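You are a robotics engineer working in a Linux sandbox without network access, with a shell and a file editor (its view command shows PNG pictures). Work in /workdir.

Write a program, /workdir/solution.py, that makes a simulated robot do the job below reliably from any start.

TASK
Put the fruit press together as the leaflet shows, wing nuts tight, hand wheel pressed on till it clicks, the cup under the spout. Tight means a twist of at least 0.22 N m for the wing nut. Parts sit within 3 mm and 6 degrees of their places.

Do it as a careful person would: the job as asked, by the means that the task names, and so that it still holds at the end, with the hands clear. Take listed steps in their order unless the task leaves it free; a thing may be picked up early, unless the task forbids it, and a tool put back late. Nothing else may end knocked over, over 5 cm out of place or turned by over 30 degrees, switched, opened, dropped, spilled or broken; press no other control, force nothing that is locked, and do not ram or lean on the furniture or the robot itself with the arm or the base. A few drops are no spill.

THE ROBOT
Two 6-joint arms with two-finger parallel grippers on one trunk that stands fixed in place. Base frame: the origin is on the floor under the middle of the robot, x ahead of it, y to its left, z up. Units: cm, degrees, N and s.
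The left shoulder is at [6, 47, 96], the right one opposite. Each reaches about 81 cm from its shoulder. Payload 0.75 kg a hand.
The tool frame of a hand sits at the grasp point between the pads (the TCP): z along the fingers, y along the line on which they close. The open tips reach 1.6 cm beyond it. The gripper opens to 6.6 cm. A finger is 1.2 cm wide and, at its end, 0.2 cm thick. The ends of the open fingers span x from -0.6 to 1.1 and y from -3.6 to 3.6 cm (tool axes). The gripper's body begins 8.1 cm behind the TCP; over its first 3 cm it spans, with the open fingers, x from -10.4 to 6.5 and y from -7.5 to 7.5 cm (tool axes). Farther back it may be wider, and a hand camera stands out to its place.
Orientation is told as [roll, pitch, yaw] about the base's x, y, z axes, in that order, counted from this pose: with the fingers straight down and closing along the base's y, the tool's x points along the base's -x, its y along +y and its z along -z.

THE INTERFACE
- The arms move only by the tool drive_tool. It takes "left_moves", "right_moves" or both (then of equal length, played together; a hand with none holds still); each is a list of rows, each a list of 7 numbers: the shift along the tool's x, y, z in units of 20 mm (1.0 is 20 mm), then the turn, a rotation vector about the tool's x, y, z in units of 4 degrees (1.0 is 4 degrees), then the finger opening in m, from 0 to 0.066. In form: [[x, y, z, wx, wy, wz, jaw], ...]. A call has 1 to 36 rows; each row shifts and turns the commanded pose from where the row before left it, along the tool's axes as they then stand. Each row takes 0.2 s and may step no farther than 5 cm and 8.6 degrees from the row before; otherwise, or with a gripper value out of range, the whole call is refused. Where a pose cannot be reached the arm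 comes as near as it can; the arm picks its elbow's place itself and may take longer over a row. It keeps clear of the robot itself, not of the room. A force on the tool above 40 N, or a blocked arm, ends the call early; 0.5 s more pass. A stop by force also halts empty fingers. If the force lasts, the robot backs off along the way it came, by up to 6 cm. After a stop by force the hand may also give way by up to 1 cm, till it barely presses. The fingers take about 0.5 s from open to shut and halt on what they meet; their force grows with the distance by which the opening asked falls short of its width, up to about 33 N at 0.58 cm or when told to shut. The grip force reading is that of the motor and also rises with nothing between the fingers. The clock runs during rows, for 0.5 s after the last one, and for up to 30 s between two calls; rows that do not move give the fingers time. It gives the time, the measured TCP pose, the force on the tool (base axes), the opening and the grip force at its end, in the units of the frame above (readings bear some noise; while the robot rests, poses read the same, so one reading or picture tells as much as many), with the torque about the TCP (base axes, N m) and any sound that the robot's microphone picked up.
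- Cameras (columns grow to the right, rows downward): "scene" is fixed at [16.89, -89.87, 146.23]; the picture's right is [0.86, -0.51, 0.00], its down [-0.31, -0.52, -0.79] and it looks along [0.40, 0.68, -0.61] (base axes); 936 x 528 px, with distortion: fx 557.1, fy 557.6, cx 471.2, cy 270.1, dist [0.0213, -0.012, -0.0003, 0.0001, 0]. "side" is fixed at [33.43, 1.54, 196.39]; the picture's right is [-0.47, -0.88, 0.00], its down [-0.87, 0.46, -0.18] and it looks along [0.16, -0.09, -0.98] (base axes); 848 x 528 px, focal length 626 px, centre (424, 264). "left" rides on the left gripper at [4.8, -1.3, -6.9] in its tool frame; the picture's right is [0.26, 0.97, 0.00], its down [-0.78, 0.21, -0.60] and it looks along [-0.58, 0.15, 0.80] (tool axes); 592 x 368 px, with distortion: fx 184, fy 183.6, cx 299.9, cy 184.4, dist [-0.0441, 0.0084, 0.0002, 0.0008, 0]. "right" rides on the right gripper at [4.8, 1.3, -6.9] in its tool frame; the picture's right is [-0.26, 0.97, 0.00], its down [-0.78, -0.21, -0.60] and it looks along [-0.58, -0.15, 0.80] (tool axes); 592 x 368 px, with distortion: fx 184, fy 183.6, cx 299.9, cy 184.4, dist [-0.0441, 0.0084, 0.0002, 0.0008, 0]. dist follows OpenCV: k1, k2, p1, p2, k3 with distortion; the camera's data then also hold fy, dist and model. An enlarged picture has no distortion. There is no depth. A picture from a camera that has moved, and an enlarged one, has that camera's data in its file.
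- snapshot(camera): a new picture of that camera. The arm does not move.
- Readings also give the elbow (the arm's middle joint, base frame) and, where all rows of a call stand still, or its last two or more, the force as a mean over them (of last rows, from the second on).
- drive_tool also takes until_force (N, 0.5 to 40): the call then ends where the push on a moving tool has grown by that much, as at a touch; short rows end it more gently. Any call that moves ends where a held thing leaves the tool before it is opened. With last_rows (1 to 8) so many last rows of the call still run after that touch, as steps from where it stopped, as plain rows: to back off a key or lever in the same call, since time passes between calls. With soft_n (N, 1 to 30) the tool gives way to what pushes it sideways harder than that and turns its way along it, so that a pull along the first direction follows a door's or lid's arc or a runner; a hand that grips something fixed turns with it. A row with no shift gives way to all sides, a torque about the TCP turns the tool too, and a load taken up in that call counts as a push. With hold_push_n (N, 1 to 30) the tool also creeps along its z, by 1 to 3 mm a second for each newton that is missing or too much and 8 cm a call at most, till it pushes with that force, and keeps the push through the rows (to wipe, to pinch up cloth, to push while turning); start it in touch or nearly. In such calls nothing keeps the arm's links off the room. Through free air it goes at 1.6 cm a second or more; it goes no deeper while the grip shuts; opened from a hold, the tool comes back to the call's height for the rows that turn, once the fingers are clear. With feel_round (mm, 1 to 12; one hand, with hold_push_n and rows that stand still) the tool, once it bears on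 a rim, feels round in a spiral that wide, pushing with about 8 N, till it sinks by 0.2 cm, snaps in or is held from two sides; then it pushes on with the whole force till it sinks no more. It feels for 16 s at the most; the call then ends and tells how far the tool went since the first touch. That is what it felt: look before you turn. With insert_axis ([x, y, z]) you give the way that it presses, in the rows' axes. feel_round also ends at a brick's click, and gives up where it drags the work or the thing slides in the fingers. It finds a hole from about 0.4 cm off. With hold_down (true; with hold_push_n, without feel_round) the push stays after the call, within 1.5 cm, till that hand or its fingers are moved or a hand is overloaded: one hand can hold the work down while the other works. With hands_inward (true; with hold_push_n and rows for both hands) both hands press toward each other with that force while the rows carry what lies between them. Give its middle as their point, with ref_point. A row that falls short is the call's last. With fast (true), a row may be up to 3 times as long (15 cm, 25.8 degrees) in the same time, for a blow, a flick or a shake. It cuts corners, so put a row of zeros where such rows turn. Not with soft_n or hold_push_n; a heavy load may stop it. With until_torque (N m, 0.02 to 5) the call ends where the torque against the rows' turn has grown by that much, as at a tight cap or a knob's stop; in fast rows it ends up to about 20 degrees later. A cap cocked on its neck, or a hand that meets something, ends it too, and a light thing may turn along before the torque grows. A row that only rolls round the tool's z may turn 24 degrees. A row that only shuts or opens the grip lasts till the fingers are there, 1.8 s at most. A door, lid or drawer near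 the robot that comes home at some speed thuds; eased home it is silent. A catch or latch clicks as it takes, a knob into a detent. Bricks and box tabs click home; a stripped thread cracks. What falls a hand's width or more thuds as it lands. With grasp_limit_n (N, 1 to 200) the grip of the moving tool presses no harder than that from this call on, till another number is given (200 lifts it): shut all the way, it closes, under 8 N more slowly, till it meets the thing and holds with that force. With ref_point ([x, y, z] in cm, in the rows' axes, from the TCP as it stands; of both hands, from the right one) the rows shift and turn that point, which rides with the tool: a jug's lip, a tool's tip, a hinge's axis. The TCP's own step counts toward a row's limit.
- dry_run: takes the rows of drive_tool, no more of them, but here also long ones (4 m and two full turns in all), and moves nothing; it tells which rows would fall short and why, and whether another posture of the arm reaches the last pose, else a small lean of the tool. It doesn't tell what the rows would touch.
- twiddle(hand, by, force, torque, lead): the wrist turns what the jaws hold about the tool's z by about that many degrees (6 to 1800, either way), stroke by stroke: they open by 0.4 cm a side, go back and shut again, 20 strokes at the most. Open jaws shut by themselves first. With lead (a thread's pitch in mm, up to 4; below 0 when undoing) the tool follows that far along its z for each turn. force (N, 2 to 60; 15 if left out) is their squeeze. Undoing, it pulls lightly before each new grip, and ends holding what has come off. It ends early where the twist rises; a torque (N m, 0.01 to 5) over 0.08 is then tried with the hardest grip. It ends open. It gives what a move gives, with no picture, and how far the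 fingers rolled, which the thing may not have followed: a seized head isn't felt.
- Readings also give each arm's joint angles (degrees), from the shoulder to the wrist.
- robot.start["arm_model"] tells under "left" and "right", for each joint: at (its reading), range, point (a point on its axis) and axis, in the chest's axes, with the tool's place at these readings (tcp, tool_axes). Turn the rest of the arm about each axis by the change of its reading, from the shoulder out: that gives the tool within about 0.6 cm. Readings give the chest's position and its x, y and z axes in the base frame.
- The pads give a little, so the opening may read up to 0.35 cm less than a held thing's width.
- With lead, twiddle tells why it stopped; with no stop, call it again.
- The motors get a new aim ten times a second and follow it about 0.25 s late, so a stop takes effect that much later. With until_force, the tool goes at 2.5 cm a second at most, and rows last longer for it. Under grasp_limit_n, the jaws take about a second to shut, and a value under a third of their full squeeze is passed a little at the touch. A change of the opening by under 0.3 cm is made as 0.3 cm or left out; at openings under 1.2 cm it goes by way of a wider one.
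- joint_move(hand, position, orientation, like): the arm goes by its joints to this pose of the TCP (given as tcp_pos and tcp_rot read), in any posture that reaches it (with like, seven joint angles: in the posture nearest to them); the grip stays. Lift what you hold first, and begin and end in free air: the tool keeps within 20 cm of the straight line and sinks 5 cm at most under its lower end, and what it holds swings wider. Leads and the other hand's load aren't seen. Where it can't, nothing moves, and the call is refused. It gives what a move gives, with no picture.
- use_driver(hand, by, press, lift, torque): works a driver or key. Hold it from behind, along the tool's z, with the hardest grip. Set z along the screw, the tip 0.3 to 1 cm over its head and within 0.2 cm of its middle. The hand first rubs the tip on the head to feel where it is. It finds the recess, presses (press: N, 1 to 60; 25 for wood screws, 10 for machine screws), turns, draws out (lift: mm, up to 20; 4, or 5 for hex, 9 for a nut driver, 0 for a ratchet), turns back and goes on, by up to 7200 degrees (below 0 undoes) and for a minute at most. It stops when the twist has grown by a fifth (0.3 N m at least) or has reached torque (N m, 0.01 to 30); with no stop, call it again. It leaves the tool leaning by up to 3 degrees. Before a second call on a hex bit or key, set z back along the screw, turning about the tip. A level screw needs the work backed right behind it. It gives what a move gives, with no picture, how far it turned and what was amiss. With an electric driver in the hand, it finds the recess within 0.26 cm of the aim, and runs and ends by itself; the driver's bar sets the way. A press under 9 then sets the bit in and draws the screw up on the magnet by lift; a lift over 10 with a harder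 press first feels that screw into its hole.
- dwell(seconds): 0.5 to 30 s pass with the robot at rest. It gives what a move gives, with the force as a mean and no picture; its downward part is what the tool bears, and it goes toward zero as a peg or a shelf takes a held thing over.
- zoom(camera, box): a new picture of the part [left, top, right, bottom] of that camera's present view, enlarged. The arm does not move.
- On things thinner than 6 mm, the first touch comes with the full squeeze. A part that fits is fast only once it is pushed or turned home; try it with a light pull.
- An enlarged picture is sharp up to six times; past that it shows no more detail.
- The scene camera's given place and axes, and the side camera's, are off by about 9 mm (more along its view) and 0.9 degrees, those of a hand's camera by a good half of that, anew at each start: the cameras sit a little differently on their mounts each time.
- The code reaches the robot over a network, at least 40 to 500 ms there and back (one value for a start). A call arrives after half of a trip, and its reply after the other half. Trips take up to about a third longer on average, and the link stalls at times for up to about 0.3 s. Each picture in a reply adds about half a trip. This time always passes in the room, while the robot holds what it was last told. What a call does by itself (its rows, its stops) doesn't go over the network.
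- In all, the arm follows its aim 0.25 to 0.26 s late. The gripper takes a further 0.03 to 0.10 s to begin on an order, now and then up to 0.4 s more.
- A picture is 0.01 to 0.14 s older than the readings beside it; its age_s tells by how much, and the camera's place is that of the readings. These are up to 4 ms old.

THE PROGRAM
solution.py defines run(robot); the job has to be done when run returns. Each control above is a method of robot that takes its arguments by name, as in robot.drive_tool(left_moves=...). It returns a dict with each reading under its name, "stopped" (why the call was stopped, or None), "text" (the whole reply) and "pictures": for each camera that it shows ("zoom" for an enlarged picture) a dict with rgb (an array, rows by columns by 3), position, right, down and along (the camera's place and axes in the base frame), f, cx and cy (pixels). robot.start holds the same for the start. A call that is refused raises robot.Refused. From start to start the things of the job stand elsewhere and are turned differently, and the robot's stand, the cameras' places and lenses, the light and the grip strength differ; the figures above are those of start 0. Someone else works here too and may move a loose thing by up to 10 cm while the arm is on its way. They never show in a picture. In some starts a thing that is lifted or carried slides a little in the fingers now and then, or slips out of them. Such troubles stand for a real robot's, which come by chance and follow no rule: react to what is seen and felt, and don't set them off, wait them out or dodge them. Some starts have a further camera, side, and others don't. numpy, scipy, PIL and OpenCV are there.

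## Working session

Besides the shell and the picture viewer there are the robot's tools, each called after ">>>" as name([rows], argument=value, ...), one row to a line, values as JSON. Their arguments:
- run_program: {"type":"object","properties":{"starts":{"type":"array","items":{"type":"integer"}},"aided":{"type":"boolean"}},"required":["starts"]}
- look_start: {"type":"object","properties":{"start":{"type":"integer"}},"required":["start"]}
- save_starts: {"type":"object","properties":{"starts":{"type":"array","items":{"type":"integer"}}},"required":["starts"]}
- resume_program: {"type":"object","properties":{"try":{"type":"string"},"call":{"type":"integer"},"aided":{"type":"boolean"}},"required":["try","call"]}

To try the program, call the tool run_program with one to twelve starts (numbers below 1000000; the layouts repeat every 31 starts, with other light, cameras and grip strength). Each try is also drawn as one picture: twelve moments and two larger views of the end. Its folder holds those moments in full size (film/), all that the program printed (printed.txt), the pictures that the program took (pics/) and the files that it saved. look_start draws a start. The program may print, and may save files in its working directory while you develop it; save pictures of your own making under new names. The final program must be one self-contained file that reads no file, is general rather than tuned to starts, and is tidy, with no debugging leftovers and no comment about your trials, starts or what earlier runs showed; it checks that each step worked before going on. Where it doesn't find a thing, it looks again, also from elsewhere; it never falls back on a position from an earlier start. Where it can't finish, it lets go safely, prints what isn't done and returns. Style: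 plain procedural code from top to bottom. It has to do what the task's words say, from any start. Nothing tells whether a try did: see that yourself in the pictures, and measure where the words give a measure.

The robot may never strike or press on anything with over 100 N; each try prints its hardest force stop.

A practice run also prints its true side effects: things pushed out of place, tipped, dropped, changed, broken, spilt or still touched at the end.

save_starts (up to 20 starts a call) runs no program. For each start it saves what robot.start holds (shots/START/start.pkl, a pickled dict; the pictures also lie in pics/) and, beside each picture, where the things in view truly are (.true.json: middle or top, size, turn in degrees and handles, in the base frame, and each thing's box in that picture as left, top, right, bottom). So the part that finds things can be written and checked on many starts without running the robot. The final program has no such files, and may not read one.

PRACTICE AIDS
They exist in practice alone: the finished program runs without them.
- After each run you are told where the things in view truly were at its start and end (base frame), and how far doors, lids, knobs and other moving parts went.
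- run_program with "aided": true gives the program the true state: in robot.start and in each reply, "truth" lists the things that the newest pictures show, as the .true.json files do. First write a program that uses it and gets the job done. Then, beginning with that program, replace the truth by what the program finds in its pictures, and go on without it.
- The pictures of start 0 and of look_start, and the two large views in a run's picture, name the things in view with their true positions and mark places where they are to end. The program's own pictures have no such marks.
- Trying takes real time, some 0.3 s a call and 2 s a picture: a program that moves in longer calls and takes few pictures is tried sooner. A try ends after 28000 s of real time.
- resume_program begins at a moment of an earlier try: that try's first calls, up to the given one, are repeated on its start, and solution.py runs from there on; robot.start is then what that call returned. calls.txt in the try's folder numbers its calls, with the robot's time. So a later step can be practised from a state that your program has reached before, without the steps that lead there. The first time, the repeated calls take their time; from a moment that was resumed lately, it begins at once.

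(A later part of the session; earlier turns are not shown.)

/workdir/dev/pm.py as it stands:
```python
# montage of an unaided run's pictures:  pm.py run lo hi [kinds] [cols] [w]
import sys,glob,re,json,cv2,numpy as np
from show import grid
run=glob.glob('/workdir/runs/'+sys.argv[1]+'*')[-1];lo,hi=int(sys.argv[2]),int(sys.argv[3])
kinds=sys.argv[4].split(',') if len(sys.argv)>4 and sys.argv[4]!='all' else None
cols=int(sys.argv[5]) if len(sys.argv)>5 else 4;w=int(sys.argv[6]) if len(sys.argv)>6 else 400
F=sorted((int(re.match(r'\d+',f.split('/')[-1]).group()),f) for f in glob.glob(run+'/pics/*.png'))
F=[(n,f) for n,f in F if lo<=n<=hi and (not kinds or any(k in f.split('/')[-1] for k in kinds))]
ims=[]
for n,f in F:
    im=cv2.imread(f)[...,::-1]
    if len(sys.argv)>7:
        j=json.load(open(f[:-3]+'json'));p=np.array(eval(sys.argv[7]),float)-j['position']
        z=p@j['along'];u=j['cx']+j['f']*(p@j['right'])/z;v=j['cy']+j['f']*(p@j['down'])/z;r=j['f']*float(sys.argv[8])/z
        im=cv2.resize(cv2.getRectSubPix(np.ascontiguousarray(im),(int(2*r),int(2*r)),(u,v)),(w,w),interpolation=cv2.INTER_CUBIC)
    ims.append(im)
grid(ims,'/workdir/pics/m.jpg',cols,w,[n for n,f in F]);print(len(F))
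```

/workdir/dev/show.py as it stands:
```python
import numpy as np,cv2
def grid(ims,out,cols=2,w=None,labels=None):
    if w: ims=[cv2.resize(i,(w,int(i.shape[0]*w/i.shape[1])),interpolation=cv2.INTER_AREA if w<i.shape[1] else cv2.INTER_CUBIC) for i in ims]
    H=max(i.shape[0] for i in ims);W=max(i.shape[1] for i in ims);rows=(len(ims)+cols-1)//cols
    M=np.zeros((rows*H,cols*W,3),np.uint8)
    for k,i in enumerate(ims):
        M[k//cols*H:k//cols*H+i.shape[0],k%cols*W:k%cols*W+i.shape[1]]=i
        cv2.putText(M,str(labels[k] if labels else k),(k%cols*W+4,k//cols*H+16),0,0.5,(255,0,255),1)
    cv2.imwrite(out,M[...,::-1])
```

```bash
cd /workdir/dev; wc -l src/*; cat src/k_*.py
```

```text
   109 src/a_math.py
   161 src/b_solids.py
    68 src/c_kinematics.py
   118 src/d_parts.py
   139 src/e_state.py
   181 src/f_vision.py
   106 src/g_search.py
   561 src/h_plan.py
   201 src/i_motion.py
   327 src/j_look.py
   362 src/k_handle.py
   169 src/l_fasten.py
   167 src/m_job.py
  2669 total


# ---------------------------------------------------------------- taking and setting parts

SLIDING = np.array([0.15, 0.02, 0.15, 0.4, 3, 0.4])
SETTLING = np.array([0.1, 0.1, 0.1, 2, 2, 4])
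SURE_ENOUGH, TO_TABLE = 0.06, 0.4


def near(arm, T, way, posture):
    travel(arm, joints_for(arm, shifted(T, way), posture))
    rest(arm)


def settle(arm, goal, point, way, tolerance):
    """Come along way until the point (in the tool's frame) lies where the tool pose goal puts it; tells what is missing."""
    for attempt in range(5):
        run_up(arm, goal, way)
        miss = gap(tool_pose(arm) @ at(*point), goal @ at(*point))
        if attempt and -miss[:3] @ unit(way) > 0.7:
            break
        learn(arm, 0.85 * miss, apply(goal, point))
        if norm(miss[:3]) < tolerance:
            break
    return norm(miss[:3])


def grasp_pose(move):
    return place(move.thing) @ move.thing.kind.alike[move.take.index] @ move.grip.T


def look_at_fingers(arm, thing, play=SHIFTING, landmarks=()):
    """Measure a thing at or between the fingers: with the fixed cameras or the other hand's if the hand's own does not show it."""
    points = np.vstack([outline(thing.kind, place(thing)), ball(tool_pose(arm)[:3, 3], 2.5)])
    seen = look(thing, [arm.fingers, *landmarks], points, [arm.camera], play)
    second = seen or look(thing, [arm.fingers, *landmarks], points, fixed_cameras(), play)
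    seen, helper = seen if second is None else second, other_arm(arm)
    if seen is None and not thing.hand and watch(helper, points[::3], thing):
        seen = look(thing, [arm.fingers, *landmarks], points, [helper.camera], play)
        park(helper)
    return seen


def in_groove(stave, rack):
    """A stave in a rack has gone wherever the rack went; it may have slid along the groove."""
    T = inverse(place(rack)) @ place(stave)
    doubt(rack, [0.2, 0.2, 0, 0, 0, 1])
    tie(stave, rack, nearest_alike(STAVE, at(apply(T, STAVE.middle)[0], 0, RACK_FLOOR), T), [0.3, 0.06, 0.03, 0.7, 0.5, 1])


def hold(arm, thing, grip):
    """The jaws have shut: the thing now lies between the pads, squared to them."""
    T = inverse(tool_pose(arm)) @ place(thing)
    slip = inverse(grip) @ inverse(T)
    reseat(thing, pose(rot(rotvec(slip[:3, :3]) * [1, 0, 1]), slip[:3, 3] * Y) @ T, np.zeros(6), arm)
    doubt(thing, [0.15, 0.06, 0.15, 1.5, 3, 1.5])
    arm.held, arm.width, thing.seated = thing, arm.opening, False


def let_go(move, T, sigma=SETTLING):
    """Leave the held part, which will then have that pose, and draw the hand back."""
    arm, thing = move.arm, move.thing
    if move.put.spot.rim or thing.kind is not CUP:
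        rest(arm)
    for daring in (0, 0.5):
        out = way_out(arm, true_joints(arm), move.grip, hindrances(arm), scenery(shapes_of([thing])), daring=daring)
        if out.cost < np.inf:
            break
    reseat(thing, T, sigma)
    arm.held, arm.jaw = None, out.opening
    drive(arm, [arm.aim] * 3)
    run_back(arm, out.way)


def run_back(arm, way):
    glide(arm, shifted(tool_pose(arm), way))
    rest(arm)


def grasp(move):
    arm, thing, way = move.arm, move.thing, move.take.way
    planned, racks = place(thing), [rack for rack in [move.take.spot.anchor] if rack.kind is RACK]
    for rack in racks:
        in_groove(thing, rack)
    set_jaws(arm, move.take.opening)
    near(arm, grasp_pose(move), way, move.take.q)
    for share in (0.6, 0):
        if look_at_fingers(arm, thing, SHIFTING * [1, 1, 1, 2, 2, 0.1] if racks else SHIFTING, racks) is False:
            lose(thing)
            raise Surprise(f'the {thing.kind.name} is not where it was')
        if norm(gap(planned, place(thing)) * [1, 1, 1, 0.2, 0.2, 0.1]) > 2.5:
            raise Surprise(f'the {thing.kind.name} has shifted')
        glide(arm, *[shifted(grasp_pose(move), way * part) for part in ((1, 0.75) if share else (0.2,))])
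        if settle(arm, shifted(grasp_pose(move), way * share), np.zeros(3), way * 0.15, 0.3 if share else 0.2) > 0.7:
            run_back(arm, way * (1 - share))
            doubt(thing, SHIFTING)
            raise Setback(f'the fingers did not get round the {thing.kind.name}')
    if thing.kind is NUT:
        glide(arm, shifted(grasp_pose(move), -Z * TO_TABLE))
        drive(arm, [arm.aim + bracing(arm, arm.q, -Z * 1.5)] * 2)
        shut(arm)
    else:
        set_jaws(arm, 0, grasp_limit_n=200)
    if abs(arm.opening - move.grip.width + 0.15) > 0.4:
        set_jaws(arm, move.take.opening)
        run_back(arm, way)
        lose(thing)
        raise Setback(f'the fingers missed the {thing.kind.name}')
    hold(arm, thing, thing.kind.alike[move.take.index] @ move.grip.T)
    arm.errand = move


def draw_out(move, path):
    """Lift the held part by these shifts; if it sticks, leave it where it is."""
    arm, start, before = move.arm, tool_pose(move.arm), place(move.thing)
    stopped = drive(arm, aims_for(arm, postures_to(arm, [shifted(start, shift) for shift in path], 0.5)), True)['stopped']
    if stopped or tool_pose(arm)[2, 3] - start[2, 3] < min(path[-1][2] - 1.6, 1.0):
        with suppress(Setback):
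            glide(arm, start)
        let_go(move, before, 2.5 * SETTLING)
        raise Setback(f'the {move.thing.kind.name} sticks')


def goal_of(move, shift=0.0, home=False):
    """Where the part is to be let go, or to come to rest, as things are now known."""
    where = move.put.spot
    T = (where.homes if home else where.places)[move.put.index] @ inverse(move.thing.kind.alike[move.take.index])
    return shifted(place(where.anchor) @ inverse(where.origin) @ T, shift)


def entry_of(move):
    """How far over its goal the part meets the rim."""
    return move.put.spot.rim - (goal_of(move) - goal_of(move, home=True))[2, 3]


def tool_for(move, shift=0.0):
    return goal_of(move, shift) @ inverse(own_pose(move.thing))


def foot_of(move):
    """The middle of the held part's underside, in the tool's frame."""
    return apply(own_pose(move.thing) @ move.thing.kind.alike[move.take.index], np.zeros(3))


def miss_of(move):
    """The shift from the held part's foot to its goal."""
    return apply(tool_for(move), foot_of(move)) - apply(tool_pose(move.arm), foot_of(move))


def mouth_of(move):
    return apply(tool_for(move, Z * entry_of(move)), foot_of(move))


def widest_doubt(move):
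    """The standard deviation of the held part's foot against its spot, as a vector the way it is greatest."""
    J = (sway(move.thing, mouth_of(move)) - sway(move.put.spot.anchor, mouth_of(move)))[:3] * [[1], [1], [0.6]]
    values, vectors = np.linalg.eigh(J @ world.P @ J.T)
    return vectors[:, -1] * np.sqrt(values[-1])


def look_at_seat(move, cameras):
    thing, anchor = move.thing, move.put.spot.anchor
    marks = [anchor] if anchor.kind is RACK else [world.base] + [t for t in world.things if t.kind is YOKE and t.seated]
    return look(thing, marks, np.vstack([outline(thing.kind, place(thing)), ball(mouth_of(move), 4)]), cameras)


def take_aim(move, *limits):
    """Measure the part against its seat, unless it can't be made out. The other hand's camera helps, from the sides where
    more doubt is left than the limits allow."""
    helper = other_arm(move.arm)
    rest(move.arm)
    doubt(move.thing, SLIDING / 2)
    seen = look_at_seat(move, [camera for camera in world.cameras if camera is not helper.camera or not parked(helper)])
    for limit in limits:
        if norm(widest_doubt(move)) > limit and watch(helper, ball(mouth_of(move) + Z, 1.5), move.thing, unit(widest_doubt(move))):
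            seen = look_at_seat(move, [helper.camera])
    return seen is not False


def peck(move, scatter):
    """Dab the part at the rim, righting the aim each time, until it dips in."""
    arm, entry = move.arm, entry_of(move)
    depth = 0.6 if entry else 0.3
    for k in range(5 if scatter else 3):
        aside = scatter * np.array([np.cos(2.5 * k), np.sin(2.5 * k), 0]) * (k > 0)
        run_up(arm, tool_for(move, Z * (entry - depth) + aside), Z * (depth + 0.6))
        miss = miss_of(move)
        if -miss[2] < entry - 0.25 and norm(miss[:2]) < 0.6 or entry < 0.5 and norm(miss[:2] + aside[:2]) < 0.08:
            return True
        learn(arm, np.r_[0.8 * (miss + aside)[:2], np.zeros(4)], apply(tool_pose(arm), foot_of(move)))
    return False


def lower(move):
    """Take the part down until it stands or sticks; tells whether it may be let go there."""
    entry = entry_of(move)
    for depth in np.unique([1.2, entry + 0.4, entry + 1.0, entry + 1.6]):
        glide(move.arm, tool_for(move, Z * (entry - depth)))
        sunk = entry + miss_of(move)[2]
        if sunk < min(entry - 0.7, 0.55) or entry and norm(miss_of(move)[:2]) > 0.9:
            return False
        if depth > entry and (move.put.spot.deep_enough or entry - 0.3) < sunk < depth - 0.15:
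            return True
    return sunk > min(entry - 0.4, entry / 2)


def gone_in(move):
    """A stave may give way in the fingers instead of going in: see that its foot is down between the walls."""
    if move.thing.kind is not STAVE:
        return True
    doubt(move.thing, 2 * SLIDING)
    seen = take_aim(move, 2 * SURE_ENOUGH)
    miss, entry = miss_of(move), entry_of(move)
    return seen and norm(miss[:2]) < 0.5 and entry + miss[2] > min(0.6, 0.62 * entry)


def thread_in(move):
    """Bring the part from just over its rim down into its seat. An aim that has to be changed much is taken again."""
    arm, where = move.arm, move.put.spot
    way = 0.8 * unit(where.path[0])
    for attempt in range(6):
        with suppress(Bump):
            settle(arm, tool_for(move, Z * (entry_of(move) + 0.6)), foot_of(move), way, 0.3)
            meant = tool_for(move)
            aimed = take_aim(move, 0 if attempt % 2 else SURE_ENOUGH, SURE_ENOUGH)
            if not (within_reach(move, true_joints(arm)) or restance(move) and within_reach(move, true_joints(arm))):
                break
            if norm(gap(meant, tool_for(move)) * [1, 1, 1, 0.14, 0.14, 0.03]) < 1.2:
                entry = entry_of(move)
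                settle(arm, tool_for(move, Z * (entry + 0.4)), foot_of(move), way, 0.15)
                if aimed and peck(move, 0.04 * attempt * bool(entry)) and (not entry or lower(move) and gone_in(move)):
                    if not where.finish or where.finish(move):
                        return
        draw_out(move, [Z * (entry_of(move) + 0.8 + miss_of(move)[2])])
    raise Setback(f'the {move.thing.kind.name} did not go in')


def within_reach(move, posture):
    q = joints_for(move.arm, tool_for(move), posture)
    room = room_left(move.arm, q, move.arm.opening, hindrances(move.arm), move.put.spot.daring)
    return excess(move.arm, q) < 1 and np.abs(q - posture).max() < 45 and room > -0.5


def restance(move):
    """Choose the part's pose at its spot anew, for the grip as it has turned out; tells whether there is one."""
    stance = stance_at(move.thing, move.put.spot, move.arm, present_grip(move))
    move.put = move.put if stance is NO_WAY else stance
    return stance is not NO_WAY


def present_grip(move):
    """The grip as it has turned out."""
    T = inverse(own_pose(move.thing) @ move.thing.kind.alike[move.take.index])
    return Record(T=T, width=move.arm.opening + 0.12, opening=move.grip.opening + move.arm.opening + 0.12 - move.grip.width, cost=0.0)


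def deliver(move, exact):
    """Carry the held part to its spot and leave it there."""
    arm, thing, where = move.arm, move.thing, move.put.spot
    if where.finish is tip_over:
        return tip_over(move)
    for attempt in range(3):
        restance(move)
        near(arm, tool_for(move), where.path[-1] + Z, move.put.q)
        doubt(thing, SLIDING)
        look_at_seat(move, [arm.camera])
        q = joints_for(arm, tool_for(move), move.put.q)
        if excess(arm, q) < 1 and room_left(arm, q, arm.opening, hindrances(arm), where.daring) > -0.1 + 0.2 * (attempt == 0):
            break
    else:
        raise Setback(f'the {thing.kind.name} sits badly in the fingers')
    glide(arm, *[tool_for(move, shift) for shift in [where.path[-1] + Z, *where.path[::-1]] if norm(shift) > entry_of(move) + 0.9])
    if exact or where.rim:
        thread_in(move)
    else:
        settle(arm, tool_for(move, Z * 0.6), foot_of(move), Z * 0.8, 0.25)
        if where.finish:
            return where.finish(move)
        lower(move)
    let_go(move, goal_of(move, home=True))


def carry(move, exact):
    """Make the move. A part that is already on its way into the spot is only pushed on."""
    park(other_arm(move.arm))
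    grasp(move)
    miss, turn = miss_of(move), gap(tool_pose(move.arm), tool_for(move))[3:]
    if norm(miss[:2]) < 0.5 and norm(turn) < 20 and -miss[2] < entry_of(move) - 0.5 and not move.put.spot.finish:
        if lower(move) and gone_in(move):
            return let_go(move, goal_of(move, home=True))
    draw_out(move, move.take.spot.path)
    look_at_fingers(move.arm, move.thing)
    deliver(move, exact)


def shove(move):
    arm, thing, way = move.arm, move.thing, move.take.way
    start = place(thing) @ move.grip.T
    park(other_arm(arm))
    set_jaws(arm, move.take.opening)
    near(arm, start, way, move.take.q)
    look_at_fingers(arm, thing)
    start = shifted(start, apply(place(thing), thing.kind.middle) - apply(move.take.spot.places[0], thing.kind.middle))
    glide(arm, shifted(start, way), shifted(start, way * 0.2))
    settle(arm, start, np.zeros(3), way * 0.15, 0.25)
    glide(arm, shifted(start, move.take.spot.path[-1]), start, pace=0.25)
    run_back(arm, way)


def rake(thing, shift, move):
    """Sweep the thing along the table with the held stave, and put the stave back."""
    glide(move.arm, tool_for(move), tool_for(move, shift), tool_for(move, 0.8 * shift), tool_for(move, 0.8 * shift + 3 * Z), pace=0.3)
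    reseat(thing, shifted(place(thing), 0.8 * shift), STANDING)
    lose(thing)
    put_aside(move.arm)


def tip_over(move):
    """Stand the held part on its edge, ease the grip and draw the hand out from under it as far as there is room."""
    arm, thing, tool = move.arm, move.thing, tool_at(move.arm, move.put.q)
    tool = shifted(tool, Z * max(TABLE - apply(tool @ own_pose(thing), thing.kind.skin)[:, 2].min(), -0.1))
    near(arm, tool, Z * 3, move.put.q)
    glide(arm, tool)
    lose(thing)
    set_jaws(arm, min(arm.opening + 0.7, 6.6))
    others, ways = hindrances(arm), np.outer(np.arange(1, 13), unit(tool[:3, 2] * [-1, -1, 0]) + Z * 0.05)
    free = [excess(arm, q) == 0 and room_left(arm, q, arm.opening, others, 0.5) > 0 for q in joints_for(arm, shifted(tool, ways), move.put.q)]
    if free[0]:
        glide(arm, shifted(tool, ways[np.argmin(free + [False]) - 1]), pace=4)
    rest(arm)


def put_aside(arm):
    """Put what the hand holds back where it stood, or on a free place of the table: upright if the grip allows.
    It is first lifted out of its seat; the yoke farther, as it may hang askew on one post."""
    errand, leeway = arm.errand, 3 if arm.held.kind is YOKE else 1
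    if norm(miss_of(errand)[:2]) < leeway and -miss_of(errand)[2] < entry_of(errand) + leeway - 0.5:
        draw_out(errand, [Z * (entry_of(errand) + leeway + 0.5 + miss_of(errand)[2])])
    turned = abs(arm.opening + 0.15 - errand.grip.width) > 0.5
    move = Record(thing=arm.held, arm=arm, grip=errand.grip if turned else present_grip(errand), cost=0.0, take=errand.take)
    source = errand.take.spot
    back = [source] if source.anchor.kind is RACK and source is not errand.put.spot and not turned else []
    anyhow = (tipping_spot(move.thing.kind, stop, 180) for stop in islice(free_places(move.thing, []), 30))
    arm.errand = move
    for stop in chain(back, islice(free_places(move.thing, [[move]]), 80), anyhow):
        move.put = stance_at(move.thing, stop, arm, move.grip)
        if move.put is not NO_WAY:
            return deliver(move, False)
    move.put = errand.put
    raise Setback(f'there is no place to put down the {move.thing.kind.name}')


def inspect(thing, play, closely=False):
    """Look at a thing that has been let go, from elsewhere too if it does not show. It is lost if it is not there."""
    points, marks = outline(thing.kind, place(thing), 1.6), [world.base]
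    seen = None if closely else look(thing, marks, points, world.cameras, play)
    for arm in free_arms(points[0]):
        if not seen and watch(arm, points[::5], thing, unit(world.random.normal(size=3)) * closely):
            seen = look(thing, marks, points, world.cameras if closely else [arm.camera], play)
    if seen is False or mistaken(thing):
        lose(thing)
        raise Setback(f'the {thing.kind.name} is not where it was put')
```

```bash
cd /workdir/dev; ls ../runs/074_start1048/pics/*.png | sed 's/.*\///' | sort -n | tail -110 | tr '\n' ' '; python pm.py 074_start1048 755 830 all 6 320
```

```text
681_zoom.png 682_zoom.png 683_scene.png 684_side.png 689_zoom.png 696_zoom.png 702_zoom.png 705_zoom.png 711_zoom.png 712_zoom.png 713_zoom.png 723_zoom.png 724_zoom.png 725_zoom.png 726_zoom.png 727_scene.png 728_side.png 733_zoom.png 736_zoom.png 741_zoom.png 744_zoom.png 748_zoom.png 749_zoom.png 750_zoom.png 764_zoom.png 765_zoom.png 766_zoom.png 767_zoom.png 768_scene.png 769_side.png 775_zoom.png 779_zoom.png 784_zoom.png 787_zoom.png 791_zoom.png 792_zoom.png 793_zoom.png 804_zoom.png 805_zoom.png 806_zoom.png 807_scene.png 808_side.png 814_zoom.png 817_zoom.png 828_scene.png 829_side.png 833_zoom.png 837_zoom.png 847_scene.png 848_side.png 852_zoom.png 856_zoom.png 859_scene.png 860_side.png 861_scene.png 862_side.png 863_zoom.png 864_zoom.png 865_zoom.png 869_zoom.png 870_zoom.png 871_zoom.png 872_scene.png 873_side.png 874_zoom.png 875_zoom.png 876_zoom.png 877_zoom.png 878_zoom.png 879_zoom.png 880_scene.png 881_side.png 882_zoom.png 883_zoom.png 884_zoom.png 885_zoom.png 886_zoom.png 887_zoom.png 888_scene.png 889_side.png 890_zoom.png 891_zoom.png 892_zoom.png 893_zoom.png 894_zoom.png 895_zoom.png 896_scene.png 897_side.png 898_zoom.png 899_zoom.png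 900_zoom.png 901_zoom.png 902_zoom.png 903_zoom.png 904_scene.png 905_side.png 906_zoom.png 907_zoom.png 908_zoom.png 909_zoom.png 910_zoom.png 911_zoom.png 912_scene.png 913_side.png 914_zoom.png 915_zoom.png 916_zoom.png 917_zoom.png 918_zoom.png 919_zoom.png 22
```

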